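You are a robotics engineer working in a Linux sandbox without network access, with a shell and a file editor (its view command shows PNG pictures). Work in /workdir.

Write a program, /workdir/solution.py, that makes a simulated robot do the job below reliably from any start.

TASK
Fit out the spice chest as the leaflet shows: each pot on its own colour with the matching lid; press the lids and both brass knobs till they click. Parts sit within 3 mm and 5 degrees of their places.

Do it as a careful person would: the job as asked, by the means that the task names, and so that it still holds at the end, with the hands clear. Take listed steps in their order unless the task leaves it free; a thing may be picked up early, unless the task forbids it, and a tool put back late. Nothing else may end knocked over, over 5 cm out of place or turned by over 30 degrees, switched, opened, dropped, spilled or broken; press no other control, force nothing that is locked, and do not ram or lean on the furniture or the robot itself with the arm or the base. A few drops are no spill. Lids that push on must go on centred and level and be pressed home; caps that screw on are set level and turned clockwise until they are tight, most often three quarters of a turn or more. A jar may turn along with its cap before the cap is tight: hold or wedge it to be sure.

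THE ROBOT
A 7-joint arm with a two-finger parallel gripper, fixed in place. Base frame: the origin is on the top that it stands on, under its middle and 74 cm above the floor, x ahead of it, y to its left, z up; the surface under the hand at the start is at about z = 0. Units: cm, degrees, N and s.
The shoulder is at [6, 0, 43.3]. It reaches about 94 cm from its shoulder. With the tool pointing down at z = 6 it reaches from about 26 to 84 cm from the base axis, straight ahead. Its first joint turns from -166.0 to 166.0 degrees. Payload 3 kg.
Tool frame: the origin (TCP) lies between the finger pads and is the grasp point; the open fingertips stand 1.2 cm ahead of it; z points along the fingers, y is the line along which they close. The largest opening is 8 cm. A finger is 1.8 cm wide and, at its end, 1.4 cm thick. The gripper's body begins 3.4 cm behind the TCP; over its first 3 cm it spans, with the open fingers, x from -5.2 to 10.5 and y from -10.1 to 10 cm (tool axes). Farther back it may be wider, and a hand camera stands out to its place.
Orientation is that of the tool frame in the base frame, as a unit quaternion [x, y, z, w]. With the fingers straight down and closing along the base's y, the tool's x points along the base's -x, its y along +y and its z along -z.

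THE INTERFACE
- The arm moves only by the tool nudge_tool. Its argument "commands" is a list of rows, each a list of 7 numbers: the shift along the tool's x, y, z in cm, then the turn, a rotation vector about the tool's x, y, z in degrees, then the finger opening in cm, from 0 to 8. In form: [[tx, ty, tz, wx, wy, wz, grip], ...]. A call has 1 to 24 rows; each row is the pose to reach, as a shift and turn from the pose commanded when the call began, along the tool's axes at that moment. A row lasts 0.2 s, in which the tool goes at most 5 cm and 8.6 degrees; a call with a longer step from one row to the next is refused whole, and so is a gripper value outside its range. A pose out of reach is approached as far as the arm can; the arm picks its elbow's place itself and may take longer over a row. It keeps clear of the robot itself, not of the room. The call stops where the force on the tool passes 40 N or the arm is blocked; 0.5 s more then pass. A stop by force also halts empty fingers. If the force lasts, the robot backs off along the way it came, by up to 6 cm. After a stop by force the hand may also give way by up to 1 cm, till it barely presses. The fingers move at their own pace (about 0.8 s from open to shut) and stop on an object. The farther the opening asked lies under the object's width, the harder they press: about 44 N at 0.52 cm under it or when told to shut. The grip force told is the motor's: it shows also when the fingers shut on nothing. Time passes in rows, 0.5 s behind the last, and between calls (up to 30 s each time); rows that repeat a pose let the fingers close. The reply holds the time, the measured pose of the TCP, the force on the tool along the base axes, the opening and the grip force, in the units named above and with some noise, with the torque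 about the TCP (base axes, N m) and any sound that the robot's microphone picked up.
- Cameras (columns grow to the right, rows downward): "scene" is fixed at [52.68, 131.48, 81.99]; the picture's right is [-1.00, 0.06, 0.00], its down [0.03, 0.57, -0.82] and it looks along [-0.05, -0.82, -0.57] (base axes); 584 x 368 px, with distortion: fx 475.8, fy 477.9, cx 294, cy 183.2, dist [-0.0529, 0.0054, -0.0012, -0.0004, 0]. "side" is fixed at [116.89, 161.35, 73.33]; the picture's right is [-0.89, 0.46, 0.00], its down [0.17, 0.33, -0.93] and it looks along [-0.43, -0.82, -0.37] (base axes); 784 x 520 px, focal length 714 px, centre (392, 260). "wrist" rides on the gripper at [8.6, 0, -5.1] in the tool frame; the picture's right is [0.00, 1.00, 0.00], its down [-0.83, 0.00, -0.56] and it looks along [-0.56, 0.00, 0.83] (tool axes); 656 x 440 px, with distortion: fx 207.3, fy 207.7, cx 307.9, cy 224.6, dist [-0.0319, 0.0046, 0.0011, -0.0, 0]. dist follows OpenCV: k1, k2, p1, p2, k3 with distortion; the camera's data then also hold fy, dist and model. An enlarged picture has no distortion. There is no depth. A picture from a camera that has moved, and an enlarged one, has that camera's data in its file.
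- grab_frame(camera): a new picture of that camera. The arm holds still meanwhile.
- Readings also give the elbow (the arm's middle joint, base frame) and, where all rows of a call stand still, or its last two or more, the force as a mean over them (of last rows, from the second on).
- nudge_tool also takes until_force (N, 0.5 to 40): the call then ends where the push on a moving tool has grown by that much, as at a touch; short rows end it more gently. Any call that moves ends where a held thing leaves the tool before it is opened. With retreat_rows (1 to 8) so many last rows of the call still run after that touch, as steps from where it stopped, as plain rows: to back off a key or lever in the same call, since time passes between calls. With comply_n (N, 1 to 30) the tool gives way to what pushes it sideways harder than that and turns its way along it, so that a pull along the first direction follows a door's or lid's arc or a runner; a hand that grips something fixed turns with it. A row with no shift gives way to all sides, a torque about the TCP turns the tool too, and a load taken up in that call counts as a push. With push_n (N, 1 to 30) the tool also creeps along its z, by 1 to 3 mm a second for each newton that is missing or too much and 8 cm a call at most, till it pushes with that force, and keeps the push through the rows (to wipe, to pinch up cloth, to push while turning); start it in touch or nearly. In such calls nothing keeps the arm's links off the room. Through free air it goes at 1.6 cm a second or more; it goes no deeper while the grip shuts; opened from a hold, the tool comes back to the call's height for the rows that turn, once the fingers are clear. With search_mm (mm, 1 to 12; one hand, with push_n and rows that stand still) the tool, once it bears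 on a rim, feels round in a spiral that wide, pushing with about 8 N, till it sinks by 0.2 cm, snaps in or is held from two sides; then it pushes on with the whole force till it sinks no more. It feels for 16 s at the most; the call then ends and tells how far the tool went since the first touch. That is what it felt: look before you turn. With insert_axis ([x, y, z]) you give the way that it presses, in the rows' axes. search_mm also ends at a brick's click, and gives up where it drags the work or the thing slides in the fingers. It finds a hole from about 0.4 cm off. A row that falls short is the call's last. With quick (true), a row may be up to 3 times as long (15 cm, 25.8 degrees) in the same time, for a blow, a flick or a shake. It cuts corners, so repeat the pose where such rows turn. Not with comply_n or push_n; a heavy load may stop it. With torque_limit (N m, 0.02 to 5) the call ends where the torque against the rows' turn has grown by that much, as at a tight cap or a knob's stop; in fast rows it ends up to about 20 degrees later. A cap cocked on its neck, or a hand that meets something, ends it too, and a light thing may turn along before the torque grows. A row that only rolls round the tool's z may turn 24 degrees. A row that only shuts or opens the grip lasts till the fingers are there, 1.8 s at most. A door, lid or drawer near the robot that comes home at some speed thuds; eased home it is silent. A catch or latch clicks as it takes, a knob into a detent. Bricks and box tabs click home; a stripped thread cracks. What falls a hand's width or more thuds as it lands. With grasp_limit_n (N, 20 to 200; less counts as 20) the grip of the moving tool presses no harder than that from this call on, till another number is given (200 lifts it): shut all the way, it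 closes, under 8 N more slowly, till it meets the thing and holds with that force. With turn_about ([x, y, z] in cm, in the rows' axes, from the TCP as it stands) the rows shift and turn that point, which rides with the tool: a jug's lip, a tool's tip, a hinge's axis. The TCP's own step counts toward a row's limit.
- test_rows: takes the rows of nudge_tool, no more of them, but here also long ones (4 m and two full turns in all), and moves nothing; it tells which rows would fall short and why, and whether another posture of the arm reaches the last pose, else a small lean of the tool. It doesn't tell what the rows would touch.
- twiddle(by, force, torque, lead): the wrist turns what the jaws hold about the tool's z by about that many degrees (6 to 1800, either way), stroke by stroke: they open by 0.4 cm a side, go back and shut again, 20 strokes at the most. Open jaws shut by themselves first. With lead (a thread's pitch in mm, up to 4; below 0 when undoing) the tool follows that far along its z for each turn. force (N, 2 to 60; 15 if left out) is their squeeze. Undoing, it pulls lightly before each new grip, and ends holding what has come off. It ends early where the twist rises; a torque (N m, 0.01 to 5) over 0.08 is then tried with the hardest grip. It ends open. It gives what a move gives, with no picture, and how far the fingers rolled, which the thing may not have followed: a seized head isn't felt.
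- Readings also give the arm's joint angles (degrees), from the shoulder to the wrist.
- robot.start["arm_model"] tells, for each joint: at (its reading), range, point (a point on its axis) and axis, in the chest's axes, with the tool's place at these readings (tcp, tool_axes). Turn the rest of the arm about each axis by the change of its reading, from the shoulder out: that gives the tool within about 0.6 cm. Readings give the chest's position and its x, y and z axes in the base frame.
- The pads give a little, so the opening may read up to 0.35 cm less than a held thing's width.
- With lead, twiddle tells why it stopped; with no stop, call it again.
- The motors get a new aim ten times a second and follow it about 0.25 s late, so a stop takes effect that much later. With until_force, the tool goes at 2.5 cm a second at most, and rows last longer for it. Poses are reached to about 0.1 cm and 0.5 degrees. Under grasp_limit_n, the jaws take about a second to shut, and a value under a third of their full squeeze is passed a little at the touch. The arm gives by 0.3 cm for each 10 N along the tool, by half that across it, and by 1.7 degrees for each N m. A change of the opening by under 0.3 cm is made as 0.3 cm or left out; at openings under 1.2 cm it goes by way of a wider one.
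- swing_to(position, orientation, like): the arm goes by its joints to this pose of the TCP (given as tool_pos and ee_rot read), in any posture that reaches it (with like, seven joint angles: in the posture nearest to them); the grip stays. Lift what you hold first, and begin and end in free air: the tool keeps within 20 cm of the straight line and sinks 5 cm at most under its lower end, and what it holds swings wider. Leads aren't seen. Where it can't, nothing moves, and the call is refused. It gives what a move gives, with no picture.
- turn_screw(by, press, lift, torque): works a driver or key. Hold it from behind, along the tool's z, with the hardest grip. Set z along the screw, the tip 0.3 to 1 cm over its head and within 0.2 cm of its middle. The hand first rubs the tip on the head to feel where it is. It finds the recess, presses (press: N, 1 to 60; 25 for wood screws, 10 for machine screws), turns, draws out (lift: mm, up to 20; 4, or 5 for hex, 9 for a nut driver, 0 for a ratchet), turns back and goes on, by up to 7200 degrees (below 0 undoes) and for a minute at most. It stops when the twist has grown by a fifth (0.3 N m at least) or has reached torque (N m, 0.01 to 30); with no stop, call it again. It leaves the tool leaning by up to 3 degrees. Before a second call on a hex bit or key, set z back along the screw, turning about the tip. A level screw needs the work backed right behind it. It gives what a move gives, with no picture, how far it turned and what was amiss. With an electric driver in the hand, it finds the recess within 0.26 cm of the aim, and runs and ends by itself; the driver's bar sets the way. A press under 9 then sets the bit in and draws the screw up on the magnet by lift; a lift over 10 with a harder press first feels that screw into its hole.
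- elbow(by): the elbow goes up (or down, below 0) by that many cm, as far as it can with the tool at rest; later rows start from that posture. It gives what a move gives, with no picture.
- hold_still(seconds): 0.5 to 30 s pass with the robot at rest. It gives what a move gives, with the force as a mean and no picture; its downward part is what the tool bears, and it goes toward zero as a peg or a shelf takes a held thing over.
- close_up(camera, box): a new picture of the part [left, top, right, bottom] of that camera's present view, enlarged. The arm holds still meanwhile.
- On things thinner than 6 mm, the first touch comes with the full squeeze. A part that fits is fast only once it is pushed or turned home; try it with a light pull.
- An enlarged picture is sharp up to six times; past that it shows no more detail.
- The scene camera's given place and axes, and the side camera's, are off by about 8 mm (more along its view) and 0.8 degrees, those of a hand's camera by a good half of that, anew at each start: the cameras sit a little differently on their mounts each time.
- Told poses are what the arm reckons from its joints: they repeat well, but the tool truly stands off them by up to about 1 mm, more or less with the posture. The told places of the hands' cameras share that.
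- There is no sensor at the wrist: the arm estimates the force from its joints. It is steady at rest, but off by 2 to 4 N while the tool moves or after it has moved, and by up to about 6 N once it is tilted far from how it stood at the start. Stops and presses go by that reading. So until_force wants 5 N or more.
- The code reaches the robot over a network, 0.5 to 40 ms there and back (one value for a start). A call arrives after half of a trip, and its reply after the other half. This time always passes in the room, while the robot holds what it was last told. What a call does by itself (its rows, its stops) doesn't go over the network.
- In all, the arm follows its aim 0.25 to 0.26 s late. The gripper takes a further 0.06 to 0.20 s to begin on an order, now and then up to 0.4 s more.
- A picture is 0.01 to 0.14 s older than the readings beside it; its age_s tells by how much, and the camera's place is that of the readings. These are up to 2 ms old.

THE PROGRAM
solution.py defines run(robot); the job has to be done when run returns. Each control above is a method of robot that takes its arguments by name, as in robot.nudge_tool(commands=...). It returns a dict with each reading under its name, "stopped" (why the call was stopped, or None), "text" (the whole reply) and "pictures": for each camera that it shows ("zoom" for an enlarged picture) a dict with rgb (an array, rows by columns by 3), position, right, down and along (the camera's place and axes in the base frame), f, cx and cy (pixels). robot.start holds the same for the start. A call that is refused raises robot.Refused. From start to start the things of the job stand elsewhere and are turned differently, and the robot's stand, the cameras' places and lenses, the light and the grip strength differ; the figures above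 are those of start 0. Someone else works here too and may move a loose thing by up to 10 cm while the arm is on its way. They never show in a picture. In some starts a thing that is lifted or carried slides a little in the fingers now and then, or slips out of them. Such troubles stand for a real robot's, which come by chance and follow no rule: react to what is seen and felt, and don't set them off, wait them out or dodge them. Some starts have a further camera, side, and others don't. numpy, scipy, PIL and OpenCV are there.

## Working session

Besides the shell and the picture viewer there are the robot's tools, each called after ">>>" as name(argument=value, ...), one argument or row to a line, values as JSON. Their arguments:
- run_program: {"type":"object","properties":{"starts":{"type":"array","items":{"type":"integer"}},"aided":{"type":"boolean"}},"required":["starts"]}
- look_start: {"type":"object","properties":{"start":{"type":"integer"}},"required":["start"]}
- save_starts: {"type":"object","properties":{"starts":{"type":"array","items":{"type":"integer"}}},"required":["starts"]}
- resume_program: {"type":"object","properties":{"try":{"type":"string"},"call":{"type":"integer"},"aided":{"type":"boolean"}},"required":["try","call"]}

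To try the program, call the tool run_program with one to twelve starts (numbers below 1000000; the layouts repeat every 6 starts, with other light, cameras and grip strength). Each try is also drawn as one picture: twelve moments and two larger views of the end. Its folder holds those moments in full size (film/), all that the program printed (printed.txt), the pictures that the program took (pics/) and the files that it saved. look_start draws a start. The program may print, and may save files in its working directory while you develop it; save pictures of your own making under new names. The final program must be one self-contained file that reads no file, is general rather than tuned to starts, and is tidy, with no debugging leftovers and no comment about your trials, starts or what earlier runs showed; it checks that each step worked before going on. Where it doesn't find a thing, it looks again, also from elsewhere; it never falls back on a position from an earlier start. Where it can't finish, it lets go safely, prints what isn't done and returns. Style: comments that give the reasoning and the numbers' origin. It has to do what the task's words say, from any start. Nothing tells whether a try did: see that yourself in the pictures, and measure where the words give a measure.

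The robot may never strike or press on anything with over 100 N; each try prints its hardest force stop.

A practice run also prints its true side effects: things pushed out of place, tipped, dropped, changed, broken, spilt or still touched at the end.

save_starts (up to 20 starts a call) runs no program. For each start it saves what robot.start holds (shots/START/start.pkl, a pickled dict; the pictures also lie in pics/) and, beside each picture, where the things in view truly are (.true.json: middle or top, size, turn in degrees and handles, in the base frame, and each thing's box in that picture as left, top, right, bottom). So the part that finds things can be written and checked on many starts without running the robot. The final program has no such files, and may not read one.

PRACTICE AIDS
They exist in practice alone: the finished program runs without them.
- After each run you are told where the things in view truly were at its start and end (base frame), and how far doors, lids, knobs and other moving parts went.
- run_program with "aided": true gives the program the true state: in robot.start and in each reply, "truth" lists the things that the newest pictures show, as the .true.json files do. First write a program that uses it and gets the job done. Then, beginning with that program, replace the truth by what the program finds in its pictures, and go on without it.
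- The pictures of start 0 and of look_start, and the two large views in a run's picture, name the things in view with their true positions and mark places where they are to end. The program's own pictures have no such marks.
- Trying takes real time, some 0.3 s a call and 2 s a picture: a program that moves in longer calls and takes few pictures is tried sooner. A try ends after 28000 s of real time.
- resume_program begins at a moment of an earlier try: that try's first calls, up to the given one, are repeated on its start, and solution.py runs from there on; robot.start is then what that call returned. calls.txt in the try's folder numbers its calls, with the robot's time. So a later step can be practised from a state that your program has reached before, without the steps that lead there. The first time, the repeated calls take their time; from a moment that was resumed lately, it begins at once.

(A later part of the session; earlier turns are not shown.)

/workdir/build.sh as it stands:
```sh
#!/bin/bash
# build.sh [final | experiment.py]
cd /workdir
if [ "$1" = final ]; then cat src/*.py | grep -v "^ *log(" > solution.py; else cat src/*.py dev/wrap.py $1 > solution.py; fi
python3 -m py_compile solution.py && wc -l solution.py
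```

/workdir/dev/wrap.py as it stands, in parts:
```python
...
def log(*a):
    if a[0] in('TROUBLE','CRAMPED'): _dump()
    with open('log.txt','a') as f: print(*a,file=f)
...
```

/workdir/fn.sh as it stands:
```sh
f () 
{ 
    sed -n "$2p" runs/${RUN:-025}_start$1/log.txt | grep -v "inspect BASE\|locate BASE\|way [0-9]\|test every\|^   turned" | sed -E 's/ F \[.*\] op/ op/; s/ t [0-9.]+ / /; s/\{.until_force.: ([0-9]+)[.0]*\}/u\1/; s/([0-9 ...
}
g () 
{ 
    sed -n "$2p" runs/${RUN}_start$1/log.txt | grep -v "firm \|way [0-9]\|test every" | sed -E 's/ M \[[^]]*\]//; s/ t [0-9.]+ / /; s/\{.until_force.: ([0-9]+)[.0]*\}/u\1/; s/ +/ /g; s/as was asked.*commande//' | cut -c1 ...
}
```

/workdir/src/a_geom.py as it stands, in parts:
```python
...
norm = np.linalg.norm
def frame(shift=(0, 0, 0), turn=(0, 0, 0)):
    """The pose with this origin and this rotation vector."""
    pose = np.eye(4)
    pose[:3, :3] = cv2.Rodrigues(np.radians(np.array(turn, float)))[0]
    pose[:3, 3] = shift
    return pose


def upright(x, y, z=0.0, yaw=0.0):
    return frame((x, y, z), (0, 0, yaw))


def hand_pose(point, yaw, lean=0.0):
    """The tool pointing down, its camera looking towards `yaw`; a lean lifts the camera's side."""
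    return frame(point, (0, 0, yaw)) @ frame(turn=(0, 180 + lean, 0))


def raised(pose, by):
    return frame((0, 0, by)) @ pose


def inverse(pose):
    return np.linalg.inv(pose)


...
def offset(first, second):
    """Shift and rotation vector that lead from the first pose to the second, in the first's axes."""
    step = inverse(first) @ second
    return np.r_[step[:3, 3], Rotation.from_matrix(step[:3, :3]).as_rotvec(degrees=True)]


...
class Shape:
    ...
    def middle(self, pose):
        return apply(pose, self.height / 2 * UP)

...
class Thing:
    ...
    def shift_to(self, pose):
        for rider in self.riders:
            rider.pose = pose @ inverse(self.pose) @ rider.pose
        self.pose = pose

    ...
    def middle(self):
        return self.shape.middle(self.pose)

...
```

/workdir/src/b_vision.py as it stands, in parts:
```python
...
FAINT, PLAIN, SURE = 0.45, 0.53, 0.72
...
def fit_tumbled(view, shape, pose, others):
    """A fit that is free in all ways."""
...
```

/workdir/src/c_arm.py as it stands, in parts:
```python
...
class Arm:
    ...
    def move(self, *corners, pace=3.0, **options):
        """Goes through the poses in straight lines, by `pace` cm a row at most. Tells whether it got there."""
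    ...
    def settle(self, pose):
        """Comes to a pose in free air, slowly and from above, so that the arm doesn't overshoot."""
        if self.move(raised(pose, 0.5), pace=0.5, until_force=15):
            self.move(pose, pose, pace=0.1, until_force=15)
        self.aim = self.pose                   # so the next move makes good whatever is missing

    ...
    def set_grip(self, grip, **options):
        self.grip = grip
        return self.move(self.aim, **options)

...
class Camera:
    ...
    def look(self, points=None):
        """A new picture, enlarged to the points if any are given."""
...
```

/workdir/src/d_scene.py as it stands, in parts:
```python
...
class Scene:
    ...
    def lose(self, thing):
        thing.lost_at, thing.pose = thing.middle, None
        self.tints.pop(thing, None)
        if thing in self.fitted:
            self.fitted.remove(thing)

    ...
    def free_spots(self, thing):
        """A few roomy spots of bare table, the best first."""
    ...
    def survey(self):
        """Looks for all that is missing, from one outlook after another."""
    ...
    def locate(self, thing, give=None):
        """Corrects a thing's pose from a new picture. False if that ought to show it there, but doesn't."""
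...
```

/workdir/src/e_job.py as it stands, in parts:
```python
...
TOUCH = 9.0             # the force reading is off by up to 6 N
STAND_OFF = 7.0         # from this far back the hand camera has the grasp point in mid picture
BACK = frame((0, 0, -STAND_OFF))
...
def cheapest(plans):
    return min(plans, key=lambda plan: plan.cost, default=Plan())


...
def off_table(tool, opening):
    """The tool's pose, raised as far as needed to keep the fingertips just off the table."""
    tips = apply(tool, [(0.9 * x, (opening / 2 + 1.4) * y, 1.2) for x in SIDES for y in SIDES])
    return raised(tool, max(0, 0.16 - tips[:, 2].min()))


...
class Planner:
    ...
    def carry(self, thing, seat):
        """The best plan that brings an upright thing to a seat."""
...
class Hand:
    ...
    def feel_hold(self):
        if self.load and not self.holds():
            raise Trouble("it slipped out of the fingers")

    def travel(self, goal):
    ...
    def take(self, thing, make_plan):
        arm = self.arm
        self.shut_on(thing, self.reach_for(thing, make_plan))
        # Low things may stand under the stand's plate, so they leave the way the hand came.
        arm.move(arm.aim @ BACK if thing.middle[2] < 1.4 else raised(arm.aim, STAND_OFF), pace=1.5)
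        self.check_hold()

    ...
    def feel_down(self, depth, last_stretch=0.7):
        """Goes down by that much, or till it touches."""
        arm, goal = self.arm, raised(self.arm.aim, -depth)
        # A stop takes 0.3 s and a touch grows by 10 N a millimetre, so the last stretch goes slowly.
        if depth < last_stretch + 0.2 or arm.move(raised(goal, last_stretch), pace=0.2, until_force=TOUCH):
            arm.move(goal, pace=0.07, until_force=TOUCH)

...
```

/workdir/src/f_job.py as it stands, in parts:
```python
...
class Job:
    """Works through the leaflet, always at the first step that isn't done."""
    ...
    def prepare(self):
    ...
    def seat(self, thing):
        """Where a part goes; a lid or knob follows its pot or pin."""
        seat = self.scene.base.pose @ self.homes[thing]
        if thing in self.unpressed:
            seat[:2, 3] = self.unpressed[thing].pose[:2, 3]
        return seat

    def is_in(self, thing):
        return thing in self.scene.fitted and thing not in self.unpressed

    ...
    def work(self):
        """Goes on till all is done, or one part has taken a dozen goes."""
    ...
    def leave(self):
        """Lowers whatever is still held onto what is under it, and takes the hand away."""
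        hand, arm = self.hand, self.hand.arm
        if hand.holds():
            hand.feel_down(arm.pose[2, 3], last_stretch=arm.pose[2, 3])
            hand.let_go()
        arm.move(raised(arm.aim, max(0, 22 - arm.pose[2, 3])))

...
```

>>> run_program(
  starts=[1,3,4,2,5],
  aided=true,
)

```text
start 1: the program ran to its end; ended at 805 s after 455 calls; force stops 0; side effects: none; picture: runs/051_start1/film.png
truly, at the start (base frame, cm): teak chest base middle [40.4, -20.5, 3.0], turned -179.0 degrees; long divider middle [21.1, -41.3, 2.1], turned -178.0 degrees; short divider middle [20.7, -33.3, 2.1], turned -178.0 degrees; short divider middle [20.9, -37.3, 2.1], turned -178.0 degrees; brown spice pot middle [78.9, -31.6, 2.5], turned -164.0 degrees; red spice pot middle [69.9, -31.3, 2.5], turned -166.0 degrees; yellow spice pot middle [56.0, -3.0, 2.5], turned -161.0 degrees; green spice pot middle [60.8, -16.1, 2.5], turned 178.0 degrees; black spice pot middle [68.7, -9.9, 2.5], turned -179.0 degrees; chest cover middle [50.7, -38.2, 3.9], turned 180.0 degrees; white spice pot middle [79.6, -15.2, 2.5], turned 153.0 degrees; red pot lid middle [17.1, -6.3, 1.1], turned -171.0 degrees; brown pot lid middle [28.5, -5.9, 1.1], turned 174.0 degrees; white pot lid middle [10.6, -27.4, 1.1], turned -167.0 degrees; green pot lid middle [17.7, -14.6, 1.1], turned -143.0 degrees; black pot lid middle [20.8, -23.9, 1.1], turned -174.0 degrees
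truly, at the end (base frame, cm): teak chest base middle [40.4, -20.5, 3.0], turned -179.0 degrees; long divider middle [40.5, -20.5, 3.6], turned 1.0 degrees; short divider middle [37.2, -20.6, 3.6], turned 91.0 degrees; short divider middle [41.4, -1.4, 6.6], turned 0.0 degrees; brown spice pot middle [78.9, -31.6, 2.5], turned -164.0 degrees; red spice pot middle [69.9, -31.3, 2.5], turned -166.0 degrees; yellow spice pot middle [57.7, -3.4, 2.5], turned -161.0 degrees; green spice pot middle [60.8, -16.1, 2.5], turned 178.0 degrees; black spice pot middle [68.7, -9.9, 2.5], turned -179.0 degrees; chest cover middle [50.7, -38.2, 3.9], turned 180.0 degrees; white spice pot middle [79.6, -15.2, 2.5], turned 153.0 degrees; red pot lid middle [17.1, -6.3, 1.1], turned -171.0 degrees; brown pot lid middle [28.5, -5.9, 1.1], turned 174.0 degrees; white pot lid middle [-0.6, -36.1, 1.1], turned 162.0 degrees; green pot lid middle [17.7, -14.6, 1.1], turned -143.0 degrees; black pot lid middle [8.5, -41.4, 1.1], turned -173.0 degrees
second short divider: things aren't as they were last seen

start 3: the program ran to its end; ended at 550 s after 379 calls; force stops 0; side effects: none; picture: runs/051_start3/film.png
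truly, at the start (base frame, cm): teak chest base middle [48.1, 20.8, 3.0], turned -139.0 degrees; long divider middle [41.9, -13.7, 2.1], turned -136.0 degrees; short divider middle [36.3, -7.9, 2.1], turned -136.0 degrees; short divider middle [39.1, -10.8, 2.1], turned -136.0 degrees; brown spice pot middle [82.6, 31.8, 2.5], turned -140.0 degrees; red spice pot middle [70.9, 38.0, 2.5], turned -140.0 degrees; yellow spice pot middle [47.2, 38.0, 2.5], turned -134.0 degrees; green spice pot middle [61.4, 37.5, 2.5], turned -125.0 degrees; black spice pot middle [56.8, 49.2, 2.5], turned -113.0 degrees; chest cover middle [65.3, 7.7, 3.9], turned -133.0 degrees; white spice pot middle [72.2, 54.4, 2.5], turned -159.0 degrees; red pot lid middle [20.4, -1.9, 1.1], turned -111.0 degrees; brown pot lid middle [30.8, 11.2, 1.1], turned -125.0 degrees; white pot lid middle [33.6, 0.0, 1.1], turned -136.0 degrees; green pot lid middle [27.2, 21.6, 1.1], turned -156.0 degrees; black pot lid middle [38.7, 4.4, 1.1], turned -135.0 degrees
truly, at the end (base frame, cm): teak chest base middle [48.1, 20.8, 3.0], turned -139.0 degrees; long divider middle [48.1, 20.8, 3.6], turned -138.0 degrees; short divider middle [50.6, 23.0, 3.6], turned 131.0 degrees; short divider middle [45.7, 18.7, 3.6], turned -49.0 degrees; brown spice pot middle [82.6, 31.8, 2.5], turned -140.0 degrees; red spice pot middle [70.9, 38.0, 2.5], turned -140.0 degrees; yellow spice pot middle [51.1, -22.4, 2.5], turned 152.0 degrees; green spice pot middle [61.4, 37.5, 2.5], turned -125.0 degrees; black spice pot middle [56.8, 49.2, 2.5], turned -113.0 degrees; chest cover middle [65.3, 7.7, 3.9], turned -133.0 degrees; white spice pot middle [72.2, 54.4, 2.5], turned -159.0 degrees; red pot lid middle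 [20.4, -1.9, 1.1], turned -111.0 degrees; brown pot lid middle [30.8, 11.2, 1.1], turned -125.0 degrees; white pot lid middle [33.6, 0.0, 1.1], turned -136.0 degrees; green pot lid middle [27.2, 21.6, 1.1], turned -156.0 degrees; black pot lid middle [38.7, 4.4, 1.1], turned -135.0 degrees
second short divider: things aren't as they were last seen

start 4: the program ran to its end; ended at 647 s after 373 calls; force stops 0; side effects: none; picture: runs/051_start4/film.png
truly, at the start (base frame, cm): teak chest base middle [48.8, 20.3, 3.0], turned -135.0 degrees; long divider middle [42.1, -13.3, 2.1], turned -145.0 degrees; short divider middle [37.5, -6.7, 2.1], turned -145.0 degrees; short divider middle [39.8, -10.0, 2.1], turned -145.0 degrees; brown spice pot middle [77.8, 45.1, 2.5], turned -119.0 degrees; red spice pot middle [73.4, 36.3, 2.5], turned -104.0 degrees; yellow spice pot middle [53.1, 41.7, 2.5], turned -144.0 degrees; green spice pot middle [59.4, 38.0, 2.5], turned -135.0 degrees; black spice pot middle [67.0, 41.4, 2.5], turned -138.0 degrees; chest cover middle [63.3, 10.5, 3.9], turned -139.0 degrees; white spice pot middle [64.1, 50.7, 2.5], turned -133.0 degrees; red pot lid middle [18.6, 14.1, 1.1], turned -167.0 degrees; brown pot lid middle [35.6, 26.8, 1.1], turned -168.0 degrees; white pot lid middle [32.6, 0.2, 1.1], turned -130.0 degrees; green pot lid middle [24.9, 3.2, 1.1], turned -113.0 degrees; black pot lid middle [39.3, 4.2, 1.1], turned -132.0 degrees
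truly, at the end (base frame, cm): teak chest base middle [48.8, 20.3, 3.0], turned -135.0 degrees; long divider middle [48.8, 20.3, 3.6], turned -135.0 degrees; short divider middle [51.1, 22.6, 3.6], turned -45.0 degrees; short divider middle [46.5, 18.1, 3.6], turned -45.0 degrees; brown spice pot middle [77.8, 45.1, 2.5], turned -119.0 degrees; red spice pot middle [73.4, 36.3, 2.5], turned -104.0 degrees; yellow spice pot middle [46.9, -0.4, 2.5], turned 141.0 degrees; green spice pot middle [54.0, -5.7, 2.5], turned 150.0 degrees; black spice pot middle [67.0, 41.4, 2.5], turned -138.0 degrees; chest cover middle [63.3, 10.5, 3.9], turned -139.0 degrees; white spice pot middle [64.1, 50.7, 2.5], turned -133.0 degrees; red pot lid middle [18.6, 14.1, 1.1], turned -167.0 degrees; brown pot lid middle [48.0, -23.0, 1.1], turned 73.0 degrees; white pot lid middle [32.6, 0.2, 1.1], turned -130.0 degrees; green pot lid middle [24.9, 3.2, 1.1], turned -113.0 degrees; black pot lid middle [39.3, 4.2, 1.1], turned -132.0 degrees
second short divider: there is no room for the hand

start 2: the program ran to its end; ended at 745 s after 456 calls; force stops 0; side effects: none; picture: runs/051_start2/film.png
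truly, at the start (base frame, cm): teak chest base middle [49.7, 20.6, 3.0], turned -141.0 degrees; long divider middle [42.4, -12.4, 2.1], turned -148.0 degrees; short divider middle [38.2, -5.6, 2.1], turned -148.0 degrees; short divider middle [40.3, -9.0, 2.1], turned -148.0 degrees; brown spice pot middle [79.6, 41.7, 2.5], turned -165.0 degrees; red spice pot middle [76.7, 25.5, 2.5], turned -120.0 degrees; yellow spice pot middle [60.1, 39.8, 2.5], turned -133.0 degrees; green spice pot middle [64.1, 33.3, 2.5], turned -148.0 degrees; black spice pot middle [53.0, 47.9, 2.5], turned -105.0 degrees; chest cover middle [64.9, 7.9, 3.9], turned -137.0 degrees; white spice pot middle [61.2, 54.8, 2.5], turned -130.0 degrees; red pot lid middle [19.4, 0.3, 1.1], turned -148.0 degrees; brown pot lid middle [31.9, 26.0, 1.1], turned -164.0 degrees; white pot lid middle [33.4, -0.2, 1.1], turned -124.0 degrees; green pot lid middle [20.1, 11.2, 1.1], turned -170.0 degrees; black pot lid middle [36.9, 6.3, 1.1], turned -131.0 degrees
truly, at the end (base frame, cm): teak chest base middle [49.7, 20.6, 3.0], turned -141.0 degrees; long divider middle [49.7, 20.6, 3.6], turned -141.0 degrees; short divider middle [52.2, 22.7, 3.6], turned 129.0 degrees; short divider middle [47.2, 18.5, 3.6], turned -51.0 degrees; brown spice pot middle [79.6, 41.7, 2.5], turned -165.0 degrees; red spice pot middle [76.7, 25.5, 2.5], turned -120.0 degrees; yellow spice pot middle [60.1, 39.8, 2.5], turned -133.0 degrees; green spice pot middle [64.1, 33.3, 2.5], turned -148.0 degrees; black spice pot middle [53.0, 47.9, 2.5], turned -105.0 degrees; chest cover middle [64.9, 7.9, 3.9], turned -137.0 degrees; white spice pot middle [61.2, 54.8, 2.5], turned -130.0 degrees; red pot lid middle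 [19.4, 0.3, 1.1], turned -148.0 degrees; brown pot lid middle [31.4, 25.2, 1.1], turned -164.0 degrees; white pot lid middle [33.4, -0.2, 1.1], turned -124.0 degrees; green pot lid middle [20.1, 11.2, 1.1], turned -170.0 degrees; black pot lid middle [36.9, 6.3, 1.1], turned -131.0 degrees

start 5: the program ran to its end; ended at 395 s after 294 calls; force stops 0; side effects: none; picture: runs/051_start5/film.png
truly, at the start (base frame, cm): teak chest base middle [50.2, -18.6, 3.0], turned 172.0 degrees; long divider middle [21.8, -40.3, 2.1], turned -176.0 degrees; short divider middle [21.2, -32.4, 2.1], turned -176.0 degrees; short divider middle [21.5, -36.3, 2.1], turned -176.0 degrees; brown spice pot middle [82.3, -26.1, 2.5], turned 176.0 degrees; red spice pot middle [76.1, -35.4, 2.5], turned -160.0 degrees; yellow spice pot middle [69.5, -8.9, 2.5], turned -171.0 degrees; green spice pot middle [72.5, -24.1, 2.5], turned 179.0 degrees; black spice pot middle [78.5, -11.7, 2.5], turned -160.0 degrees; chest cover middle [54.4, -38.8, 3.9], turned 171.0 degrees; white spice pot middle [86.9, -5.5, 2.5], turned -176.0 degrees; red pot lid middle [23.1, -7.7, 1.1], turned -169.0 degrees; brown pot lid middle [38.4, -3.2, 1.1], turned -143.0 degrees; white pot lid middle [22.6, -25.3, 1.1], turned -164.0 degrees; green pot lid middle [22.9, -15.9, 1.1], turned 164.0 degrees; black pot lid middle [29.8, -22.9, 1.1], turned 180.0 degrees
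truly, at the end (base frame, cm): teak chest base middle [50.2, -18.6, 3.0], turned 172.0 degrees; long divider middle [50.2, -18.6, 3.6], turned -8.0 degrees; short divider middle [47.0, -18.2, 3.6], turned -98.0 degrees; short divider middle [53.4, -19.1, 3.6], turned -98.0 degrees; brown spice pot middle [82.3, -26.1, 2.5], turned 176.0 degrees; red spice pot middle [76.1, -35.4, 2.5], turned -160.0 degrees; yellow spice pot middle [69.5, -8.9, 2.5], turned -171.0 degrees; green spice pot middle [72.5, -24.1, 2.5], turned 179.0 degrees; black spice pot middle [78.5, -11.7, 2.5], turned -160.0 degrees; chest cover middle [54.4, -38.8, 3.9], turned 171.0 degrees; white spice pot middle [86.9, -5.5, 2.5], turned -176.0 degrees; red pot lid middle [23.1, -7.7, 1.1], turned -169.0 degrees; brown pot lid middle [38.4, -3.2, 1.1], turned -143.0 degrees; white pot lid middle [22.6, -25.3, 1.1], turned -164.0 degrees; green pot lid middle [22.9, -15.9, 1.1], turned 164.0 degrees; black pot lid middle [29.8, -22.9, 1.1], turned 180.0 degrees
```

```bash
cd /workdir && cp final_v40.py solution.py && for s in 1 3 4 2 5; do echo == $s; grep -n "^X \|DRAG\|TROUBLE" runs/051_start$s/log.txt | head -16 | cut -c1-110; done
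```

```text
== 1
150:X stand (21.00 -29.00 0.00 y2.40 t0.0)
259:DRAG (21.1 -30.0 0.2 h2 e0 t90) (21.12 -29.98 1.70 y91.9 l-0.0) [-5.2  3. ]
410:DRAG (40.9 -6.4 0.2 h0 e-0 t90) (40.86 -6.44 1.70 y90.0 l-0.0) [-0. -2.]
468:DRAG (40.9 -8.2 0.2 h0 e-0 t90) (40.85 -8.20 1.70 y90.2 l-0.0) [1.41 1.41]
574:TROUBLE second short divider things aren't as they were last seen (41.19 -8.84 11.10 y-90.5 l66.1) 1.76
575:X dividers False
== 3
164:X stand (40.68 29.17 -0.01 y41.35 t0.0)
251:DRAG (41.8 28.0 0.2 h41 e-0 t90) (41.79 28.02 1.70 y131.3 l-0.0) [-3.   5.2]
335:TROUBLE second short divider things aren't as they were last seen (31.99 38.19 10.23 y149.9 l59.9) 1.79
460:X dividers True
== 4
133:X stand (43.08 30.28 -0.03 y44.82 t0.0)
299:TROUBLE second short divider there is no room for the hand (53.82 -5.76 11.75 y-29.9 l-0.1) 6.05
329:DRAG (44.2 29.0 0.2 h45 e-0 t90) (44.23 29.03 1.70 y134.7 l-0.0) [-3.   5.2]
452:X dividers True
== 2
143:X stand (42.61 29.24 -0.04 y39.40 t0.0)
204:DRAG (43.6 28.0 0.2 h39 e-0 t90) (43.58 27.99 1.70 y129.4 l-0.0) [0. 8.]
237:DRAG (43.5 29.1 0.2 h39 e-0 t90) (43.55 29.13 1.70 y129.0 l-0.0) [0. 6.]
269:DRAG (43.4 30.0 0.2 h39 e-0 t90) (43.41 30.02 1.70 y128.7 l-0.0) [0. 6.]
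301:DRAG (43.4 31.3 0.2 h38 e-0 t90) (43.35 31.30 1.70 y128.0 l-0.0) [0. 4.]
332:DRAG (43.4 32.4 0.1 h38 e1 t95) (43.36 32.39 1.53 y127.8 l-0.0) [0.78 2.9 ]
583:X dividers True
== 5
48:X stand (51.74 -7.55 0.03 y-7.63 t0.0)
109:DRAG (51.6 -9.3 0.3 h173 e-0 t90) (51.58 -9.32 1.70 y-97.4 l-0.0) [2.5  4.33]
350:X dividers True
```

```bash
cd /workdir; cmp solution.py final_v40.py; sed -n '259,575p' runs/051_start1/log.txt | grep "^PLAN\|TROUBLE\|CRAMPED\|DRAG\|PLUMB\|same v" | sed -E 's/([0-9]\.[0-9])[0-9]([ )])/\1\2/g; s/second short divider/D/; s/ rest .*//' | cut -c1-150; echo; sed -n '335,583p' runs/051_start2/log.txt | grep "^PLAN\|TROUBLE\|CRAMPED\|DRAG\|PLUMB" | sed -E 's/([0-9]\.[0-9])[0-9]([ )])/\1\2/g; s/second short divider/D/' | cut -c1-150
```

```text
DRAG (21.1 -30.0 0.2 h2 e0 t90) (21.1 -29.9 1.7 y91.9 l-0.0) [-5.2  3. ]
   same v119 0.9 turned 0.9 lead 0.2 free (16.1 -27.2 0.1 h-1 e-0 t93)
   same v121 0.9 turned 0.9 lead 0.2 free (16.1 -27.3 0.2 h-1 e0 t89)
PLAN D (16.1 -25.6 0.2 y64.2 t90.0) 52.1 (48.4 -8.2 6.6 y-90.0 t90.0) (49.8 -6.6 8.3 y-180.0 l-42.0) (17.8 -27.3 1.6 y-1.2 l48.0)
   same v124 0.9 turned 0.9 lead 0.3 free (16.1 -27.3 0.3 h-1 e0 t90)
PLUMB (48.3 -6.7 13.6 h-145 e90 t90) 0.8 [ 6.9 -0.1  -0.0  0.8  0.0 -0.07]
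PLUMB (48.4 -6.6 9.6 h-174 e90 t90) 0.8 [ 3.0 -0.0  0.0 -0.9  0.0 -0.38]
   same v128 0.3 turned 0.3 lead -0.1 free (48.2 -7.1 7.6 h-40 e86 t92)
   same v133 0.9 turned 0.9 lead 0.2 free (40.8 -6.6 0.2 h180 e-0 t89)
   same v135 0.9 turned 0.9 lead 0.3 free (40.8 -6.6 0.1 h180 e-0 t84)
PLAN D (40.8 -8.2 0.2 y-139.2 t90.0) 87.2 (8.0 -48.2 0.2 y-90.0 t90.0) (6.4 -43.7 1.3 y90.0 l0.0) (45.3 -6.6 1.3 y-0.4 l0.0)
   same v138 0.9 turned 0.9 lead 0.3 free (40.8 -6.7 0.2 h180 e0 t90)
   same v140 0.9 turned 0.9 lead 0.3 free (6.3 -48.2 0.3 h-90 e0 t89)
PLAN D (7.9 -48.1 0.2 y64.3 l0.0) 43.7 (48.4 -5.0 6.6 y-90.0 t90.0) (49.7 -6.6 9.6 y0.0 l72.0) (6.3 -45.0 1.5 y-90.1 l-18.0)
   same v142 0.9 turned 0.8 lead 0.5 free (6.3 -48.2 0.2 h-90 e0 t90)
PLUMB (48.4 -6.7 13.6 h177 e-90 t90) 0.9 [-7.0 -0.0  0.0 -0.2   0.0 -0.18]
PLUMB (48.4 -6.7 9.6 h179 e-90 t90) 0.9 [-2.9 -0.    0.0 -0.1  0.   -0.18]
   same v146 0.5 turned 0.4 lead 0.1 free (44.0 -6.3 3.2 h-21 e-79 t86)
   same v151 0.9 turned 0.9 lead 0.3 free (40.9 -6.4 0.2 h0 e0 t92)
   same v153 0.8 turned 0.8 lead 0.3 free (40.9 -6.5 0.1 h0 e0 t80)
CRAMPED D
DRAG (40.9 -6.4 0.2 h0 e-0 t90) (40.8 -6.4 1.7 y90.0 l-0.0) [-0. -2.]
   same v159 0.9 turned 0.9 lead 0.3 free (40.9 -8.2 0.2 h0 e0 t92)
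   same v161 0.8 turned 0.8 lead 0.3 free (40.9 -8.2 0.1 h0 e0 t79)
CRAMPED D
PLAN black lid (41.3 -1.5 -0.0 y89.9 t0.0) 1.4 (8.4 -41.2 0.0 y0.0 t0.0) (8.4 -41.2 2.2 y-45.0 l-0.0) (41.3 -1.5 2.2 y45.0 l-0.0)
   same v164 0.8 turned 0.4 lead 0.7 free (41.4 -1.5 1.1 h-53 e90 t0)
   same v168 0.8 turned 0.5 lead 0.3 free (8.4 -41.4 1.1 h-143 e90 t0)
CRAMPED D
DRAG (40.9 -8.2 0.2 h0 e-0 t90) (40.8 -8.2 1.7 y90.2 l-0.0) [1.4 1.41]
   same v173 0.9 turned 0.9 lead 0.3 free (42.3 -6.8 0.2 h0 e-0 t91)
   same v175 0.8 turned 0.8 lead 0.3 free (42.3 -6.9 0.1 h0 e0 t81)
PLAN D (42.2 -5.2 0.2 y-25.3 t90.0) 58.6 (41.4 -3.0 6.6 y-90.0 t90.0) (42.7 -1.4 12.6 y0.0 l72.0) (48.3 -6.7 1.5 y-179.7 l-18.0)
   same v178 0.9 turned 0.8 lead 0.3 free (42.3 -6.8 0.2 h0 e-0 t90)
PLUMB (41.2 -1.5 13.6 h106 e90 t90) 0.9 [ 7.0 -0.1 -0.0  0.0 -0.3 -0.09]
PLUMB (41.4 -1.4 9.6 h-46 e90 t90) 0.9 [2.9 0.0 0.0 0.1 0.1 0.14]
   same v182 0.5 turned 0.5 lead 0.0 free (40.6 -1.2 -4.9 h134 e86 t93)
   same v187 0.9 turned 0.9 lead 0.2 free (46.1 -0.9 0.2 h180 e-0 t92)
   same v189 0.8 turned 0.8 lead 0.3 free (46.1 -0.9 0.2 h180 e-0 t84)
PLAN D (46.0 -2.5 0.2 y-139.9 t90.0) 63.3 (41.4 0.1 6.6 y-90.0 t90.0) (42.8 -1.4 9.7 y0.0 l60.0) (49.2 -0.9 1.6 y179.7 l-30.0)
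   same v192 0.9 turned 0.9 lead 0.0 free (46.0 -1.0 0.2 h180 e0 t90)
PLUMB (41.3 -1.6 13.6 h-95 e-90 t90) 0.9 [-7.0 -0.0  0.1 -0.2 -0.4 -0.03]
PLUMB (41.4 -1.5 9.6 h14 e-90 t90) 0.9 [-3.0  0.0  0.0  0.2  0.0  0.08]
   same v196 0.9 turned 0.9 lead 0.0 free (41.3 -1.5 6.6 h5 e-89 t90)
PLAN D (41.2 0.1 6.6 y-90.4 l-90.0) 6.5 (41.4 -1.4 0.0 y-150.0 t0.0) (42.8 -0.6 2.5 y-150.0 l-24.0) (41.2 -2.4 8.2 y-90.4 l66.0)
TROUBLE D things aren't as they were last seen (41.1 -8.8 11.1 y-90.5 l66.1) 1.76

PLAN D (42.6 34.5 0.2 y-9.4 t90.0) 47.3 (41.0 37.1 6.6 y-30.0 t90.0) (40.4 39.1 12.7 y60.0 l60.0) (48.4 37.0 1.6 y-142.1 l-30.0)
PLUMB (39.8 37.9 13.5 h-98 e90 t90) 0.9 [ 6.8  0.0 -0.0  0.4  0.0 -0.1 ]
PLUMB (39.7 37.9 9.6 h-9 e90 t90) 0.9 [ 3.   -0.   -0.   -0.0  0.0  0.01]
PLAN D (37.6 30.9 0.4 y107.3 t86.3) 43.5 (36.3 31.7 6.6 y150.0 t90.0) (38.5 32.2 8.1 y60.0 l60.0) (37.1 33.2 1.8 y-120.5 l-34.0)
PLUMB (37.7 31.0 13.6 h-25 e89 t91) 0.9 [ 6.9 -0.0  0.0 -0.4 -1.0 -0.1 ]
PLUMB (37.7 31.0 9.6 h-105 e90 t90) 0.9 [ 2.9  0.0  0.0  0.2 -0.0  0.14]
PLAN D (39.0 30.2 6.6 y149.6 l-90.0) 8.1 (51.7 -20.9 0.0 y-30.0 t0.0) (51.6 -20.9 2.5 y-30.0 l-24.0) (36.8 31.5 6.7 y149.6 l66.0)
PLAN D (51.8 -20.9 3.2 y150.2 l0.0) 43.9 (36.9 32.3 6.6 y-60.0 t90.0) (37.2 31.8 6.6 y120.0 l72.0) (51.7 -20.9 2.5 y-29.8 l-18.0)
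PLUMB (37.7 31.0 13.6 h-72 e-90 t90) 0.9 [-6.9  0.0 -0.0  0.2  -0.3 -0.07]
PLUMB (37.7 31.0 9.6 h-75 e-90 t90) 0.8 [-3.    0.0 -0.0  0.2 -0.3 -0.1 ]
PLAN D (36.9 32.4 6.6 y-60.1 t90.0) 9.2 (39.7 37.9 0.0 y-120.0 t0.0) (40.5 39.3 2.5 y-120.0 l-36.0) (38.2 30.2 8.2 y-60.1 l54.0)
PLAN D (39.4 37.7 0.0 y-120.2 t0.0) 0.9 (52.2 22.6 1.9 y-50.9 t0.0) (51.0 24.0 4.9 y129.1 l0.0) (40.3 39.3 3.0 y59.8 l0.0)
```

```bash
cd /workdir && export RUN=051; . ./fn.sh; for n in $(grep -n PLUMB runs/051_start1/log.txt | awk -F: 'NR%2==0{print $1}'); do sed -n "$((n+1)),$((n+9))p" runs/051_start1/log.txt | grep "#" | sed -E 's/ t [0-9.]+ / /; s/\{.until_force.: ([0-9]+)[.0]*\}/u\1/; s/ +/ /g' | cut -c1-150; echo; done; for n in $(grep -n PLUMB runs/051_start2/log.txt | awk -F: 'NR%2==0{print $1}'); do sed -n "$((n+1)),$((n+9))p" runs/051_start2/log.txt | grep "#" | sed -E 's/ t [0-9.]+ / /; s/\{.until_force.: ([0-9]+)[.0]*\}/u\1/; s/ +/ /g' | cut -c1-150; echo; done
```

```text
 #260 nudge 3 u15 (49.91 -6.61 10.24 y180.0 l-42.3) F [2.5, 1.1, 4.3] M [-0.43, -0.25, 0.35] op 3.07 29.7 
 #261 nudge 6 u15 (49.92 -6.61 9.73 y179.9 l-42.7) F [1.7, -0.2, 3.1] M [-0.29, -0.22, 0.34] op 3.07 30.2 
 #262 nudge 24 u9 (49.98 -6.66 8.21 y179.9 l-42.7) F [2.0, 1.9, 5.8] M [-0.28, -0.14, 0.4] op 3.07 30.2 
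 #263 nudge 4 u9 (50.00 -6.66 8.21 y179.9 l-42.7) F [1.3, 1.6, 3.8] M [-0.24, 0.06, 0.27] op 3.07 29.7 row 4: touch as was asked; the commanded pos 
 #264 nudge 1 (50.00 -6.66 8.20 y179.9 l-42.7) F [1.2, 1.6, 3.0] M [-0.27, 0.05, 0.27] op 4.48 0.1 
 #265 nudge 3 (54.63 -6.59 13.38 y-180.0 l-42.7) F [2.0, -0.4, 1.9] M [-0.17, -0.24, 0.01] op 4.48 0.1 
 #267 nudge 6 (54.60 -6.64 31.03 y-180.0 l-42.6) F [1.7, -0.4, 0.3] M [-0.13, -0.03, 0.08] op 4.48 0.0 

 #315 nudge 2 u15 (49.81 -6.53 11.73 y-0.4 l71.7) F [2.0, 0.7, 3.0] M [-0.15, -0.06, 0.23] op 3.07 30.0 
 #316 nudge 7 u15 (49.82 -6.54 11.22 y-0.2 l71.7) F [4.1, 0.9, 4.2] M [-0.15, -0.35, 0.2] op 3.07 29.9 
 #317 nudge 24 u9 (49.88 -6.52 9.70 y-0.3 l71.8) F [2.5, -0.1, 7.9] M [-0.17, -0.33, 0.04] op 3.07 29.8 
 #318 nudge 4 u9 (49.94 -6.50 9.68 y-0.3 l72.0) F [2.1, -1.1, 4.0] M [-0.09, -0.33, -0.02] op 3.07 30.0 row 4: touch as was asked; the commanded pos 
 #319 nudge 1 (49.86 -6.55 9.70 y-0.4 l72.0) F [2.5, -0.8, 3.7] M [-0.14, -0.38, -0.04] op 4.48 0.0 
 #320 nudge 3 (56.52 -6.60 11.89 y-0.3 l71.9) F [1.3, -0.1, 4.1] M [-0.34, -0.34, 0.17] op 4.48 0.0 
 #322 nudge 7 (56.37 -6.56 31.03 y-0.4 l71.9) F [2.7, -0.7, 2.6] M [-0.29, 0.07, -0.22] op 4.48 0.1 

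 #409 nudge 2 u15 (42.87 -1.37 14.70 y0.1 l72.2) F [4.1, 0.4, 3.5] M [0.0, -0.23, 0.29] op 3.07 29.7 
 #410 nudge 7 u15 (42.88 -1.38 14.23 y0.1 l72.2) F [3.7, -0.4, 4.3] M [-0.15, -0.33, 0.07] op 3.07 30.1 
 #411 nudge 24 u9 (42.89 -1.39 12.67 y0.1 l72.2) F [3.2, 1.8, 7.2] M [-0.3, -0.58, 0.39] op 3.07 30.1 
 #412 nudge 4 u9 (42.94 -1.38 12.66 y0.0 l72.5) F [3.1, 2.0, 4.1] M [-0.27, -0.48, 0.32] op 3.07 30.0 row 4: touch as was asked; the commanded pos 
 #413 nudge 1 (42.90 -1.40 12.65 y0.0 l71.8) F [3.8, 1.2, 5.0] M [-0.22, -0.49, 0.23] op 4.48 0.0 
 #414 nudge 3 (49.53 -1.41 14.82 y0.0 l71.8) F [2.1, 0.0, 3.8] M [-0.32, -0.47, 0.09] op 4.48 0.0 
 #416 nudge 6 (49.35 -1.35 31.06 y0.1 l71.7) F [3.9, -0.4, 2.5] M [-0.04, -0.31, -0.09] op 4.48 0.0 

 #442 nudge 3 u15 (42.89 -1.41 11.72 y-0.0 l59.9) F [3.6, 0.4, 4.9] M [-0.29, -0.51, 0.21] op 3.07 29.5 
 #443 nudge 7 u15 (42.88 -1.38 11.28 y-0.0 l59.9) F [3.0, 0.1, 3.9] M [-0.2, -0.4, 0.11] op 3.07 29.7 
 #444 nudge 24 u9 (42.87 -1.40 9.72 y-0.1 l60.1) F [3.1, 0.4, 7.3] M [-0.15, -0.2, 0.05] op 3.07 30.1 
 #445 nudge 4 u9 (42.97 -1.38 9.72 y-0.1 l60.3) F [3.2, 0.8, 4.0] M [-0.31, -0.21, 0.1] op 3.07 29.7 row 4: touch as was asked; the commanded pos 
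 #446 nudge 1 (42.96 -1.37 9.71 y0.4 l60.3) F [3.0, 0.8, 3.5] M [-0.33, -0.31, 0.2] op 4.48 0.1 
 #447 nudge 3 (48.94 -1.30 13.21 y0.4 l60.1) F [2.3, -0.8, 2.1] M [-0.18, -0.28, -0.01] op 4.48 0.1 
 #449 nudge 1 (48.93 -1.34 13.21 y0.4 l60.1) F [2.4, -0.9, 2.5] M [-0.16, -0.3, -0.02] op 1.76 0.1 

 #289 nudge 3 u15 (40.41 39.05 14.83 y59.9 l59.9) F [-1.5, -0.9, 0.9] M [0.23, -0.25, 0.44] op 3.07 39.7 
 #290 nudge 7 u15 (40.41 39.04 14.38 y59.9 l59.9) F [-1.8, -1.8, 1.5] M [0.22, -0.41, 0.47] op 3.07 39.6 
 #291 nudge 24 u9 (40.47 39.08 12.78 y59.8 l60.0) F [-4.0, -0.4, 4.2] M [0.33, -0.48, 0.7] op 3.07 40.1 
 #292 nudge 4 u9 (40.46 39.09 12.78 y59.9 l60.0) F [-2.7, -0.7, 10.6] M [0.29, -0.39, 0.68] op 3.07 39.5 
 #293 nudge 2 (40.46 39.09 12.78 y59.9 l60.0) F [-2.8, -0.6, 10.6] M [0.28, -0.38, 0.69] op 3.07 40.6 
 #294 nudge 1 (40.46 39.09 12.77 y59.8 l59.9) F [-3.7, -0.2, 2.0] M [0.36, -0.44, 0.67] op 4.47 0.0 
 #295 nudge 3 (43.44 44.36 15.94 y59.8 l59.8) F [-2.9, -1.9, 0.1] M [0.09, -0.37, 0.31] op 4.47 0.1 
 #297 nudge 5 (43.41 44.35 30.93 y59.7 l59.8) F [-3.0, -0.2, 2.2] M [0.35, -0.32, 0.41] op 4.47 0.1 

 #326 nudge 2 u15 (38.39 32.27 10.23 y60.4 l59.9) F [-2.8, 0.4, 2.2] M [0.33, -0.53, 0.61] op 3.07 39.5 
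 #327 nudge 6 u15 (38.37 32.29 9.79 y60.5 l60.0) F [-3.1, 1.2, 1.9] M [0.21, -0.41, 0.56] op 3.07 39.9 
 #328 nudge 24 u9 (38.41 32.31 8.20 y60.5 l60.0) F [-3.5, -0.5, 4.7] M [0.31, -0.4, 0.52] op 3.07 40.0 
 #329 nudge 4 u9 (38.45 32.35 8.18 y60.6 l60.1) F [-4.5, -0.4, 11.3] M [0.13, -0.39, 0.47] op 3.07 39.8 
 #330 nudge 2 (38.46 32.35 8.18 y60.4 l60.1) F [-4.4, -0.2, 11.2] M [0.15, -0.35, 0.48] op 3.07 40.3 
 #331 nudge 1 (38.46 32.37 8.18 y60.4 l60.1) F [-3.2, 0.0, 1.7] M [0.28, -0.44, 0.48] op 4.47 0.1 
 #332 nudge 3 (41.32 37.56 11.53 y60.5 l60.0) F [-2.3, 0.8, 0.3] M [0.01, -0.31, 0.38] op 4.47 0.1 
 #334 nudge 7 (41.31 37.50 30.96 y60.5 l60.0) F [-1.7, -1.0, -0.5] M [0.12, -0.27, 0.23] op 4.47 0.0 

 #382 nudge 3 u15 (37.19 31.84 8.62 y120.4 l71.4) F [-2.3, 0.8, 0.8] M [0.18, -0.17, 0.61] op 0.5 39.6 
 #383 nudge 7 u15 (37.22 31.84 8.18 y120.4 l71.4) F [-3.4, 0.3, 1.8] M [0.18, -0.19, 0.73] op 0.5 39.9 
 #384 nudge 24 u9 (37.23 31.87 6.68 y120.3 l71.6) F [-3.9, 1.2, 5.7] M [0.11, -0.15, 0.78] op 0.5 39.7 
 #385 nudge 4 u9 (37.24 31.91 6.67 y120.3 l71.7) F [-2.9, 0.8, 2.7] M [0.29, -0.05, 0.71] op 0.5 39.5 row 4: touch as was asked; the commanded pos 
 #386 nudge 1 (37.24 31.90 6.67 y120.3 l71.3) F [-2.9, 0.5, 1.6] M [0.2, -0.1, 0.7] op 1.81 0.1 
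 #387 nudge 3 (33.86 37.60 8.87 y120.2 l71.3) F [-2.5, -0.6, 1.8] M [0.23, -0.18, 0.5] op 1.81 0.1 
 #389 nudge 1 (33.85 37.61 8.87 y120.3 l71.3) F [-2.6, -1.1, 1.4] M [0.21, -0.2, 0.56] op 1.81 0.0 
```

```bash
cd /workdir && cat > dev/x32.py <<'EOF'
def _run(robot):
    job=Job(robot); S=job.scene; H=job.hand; A=S.arm
    job.prepare(); S.survey()
    d=S.dividers[1]; st={'k':int(robot.start['joint angles'][0]*7)%4,'n':0}
    old=H.set_down
    def set_down():
        thing,plan=H.load,H.plan
        if not(thing is d and abs(plan.seat[2,0])>.9): return old()
        v='ABCD'[st['k']%4]; st['k']+=1; st['n']+=1
        H.travel(raised(off_table(plan.seat@inverse(plan.hold),plan.opening),STAND_OFF))
        def see():
            thing.shift_to(A.pose@H.hold); f=fit_tumbled(S.camera.look(thing.skin),thing.shape,thing.pose,())
            return f
        for height in (3,1.5):
            f=see()
            if f.score>PLAIN and norm(offset(thing.pose,f.pose)[3:])<20: H.hold=inverse(A.pose)@f.pose
            A.settle(raised(plan.seat,height)@inverse(H.hold))
        back=-A.pose[:3,2]*(1,1,0); back/=norm(back)
        def lean(p): return np.degrees((p[:3,0]*np.sign(p[2,0]))@back)
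        l0=lean(see().pose)
        if v=='B': A.move(raised(A.aim,-1.5-.03),raised(A.aim,-1.5-.03),pace=.07,until_force=TOUCH)
        else: H.feel_down(1.9,last_stretch=2.5)
        f=see(); l1=lean(f.pose); F=A.force[2]
        if v=='C':
            A.move(frame(-np.radians(l1)*A.pose[2,3]*back)@A.aim,pace=.05); l1=lean(see().pose)
        if v=='D': A.set_grip(A.opening+.35); A.robot.hold_still(seconds=1)
        tool=A.pose; H.feel_hold()
        if A.force[2]>TOUCH: A.move(raised(A.aim,A.force[2]/150),pace=.05)
        A.set_grip(plan.opening); H.load=None
        s1=fit_tumbled(S.camera.look(thing.skin),thing.shape,thing.pose,())
        A.move(A.aim@BACK)
        thing.shift_to(plan.seat); thing.fallen,thing.lead=True,.06
        ok=S.locate(thing) and thing.middle[2]>6
        log('X',v,'ok' if ok else 'FELL','op%.1f lean%.0f z%.1f'%(plan.opening,np.degrees(np.arcsin(tool[2,0])),tool[2,3]),'before %.1f pressed %.1f F%.0f after %.1f s%.2f'%(l0,l1,F,lean(s1.pose),s1.score))
        if ok:
            A.set_grip(0); A.move(frame(-.8*back)@tool@frame((0,0,-1.5)),pace=.6,until_force=10); A.move(frame(7*back)@A.aim)
        S.lose(thing); S.follow_rack=lambda:0
    H.set_down=set_down
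    spot=S.free_spots(d)[0]; p=cheapest(job.planner.carry(d,spot@upright(0,0,0,y)) for y in (0,45,90,135)); H.take(d,lambda:job.planner.carry(d,p.seat)); old()
    c=d.pose; t=c@hand_pose((0,2.6,3.9),0); A.set_grip(0); H.travel(t@BACK); A.move(t,pace=.5,until_force=10); A.move(frame(-2*c[:3,1])@t,pace=.2,until_force=10); A.move(A.aim@BACK)
    d.fallen=True; S.lose(d)
    job.next_part=lambda:d if st['n']<8 and not job.is_in(d) else None
    job.work(); job.work(); job.leave()
EOF
./build.sh dev/x32.py
```

```text
2283 solution.py
```

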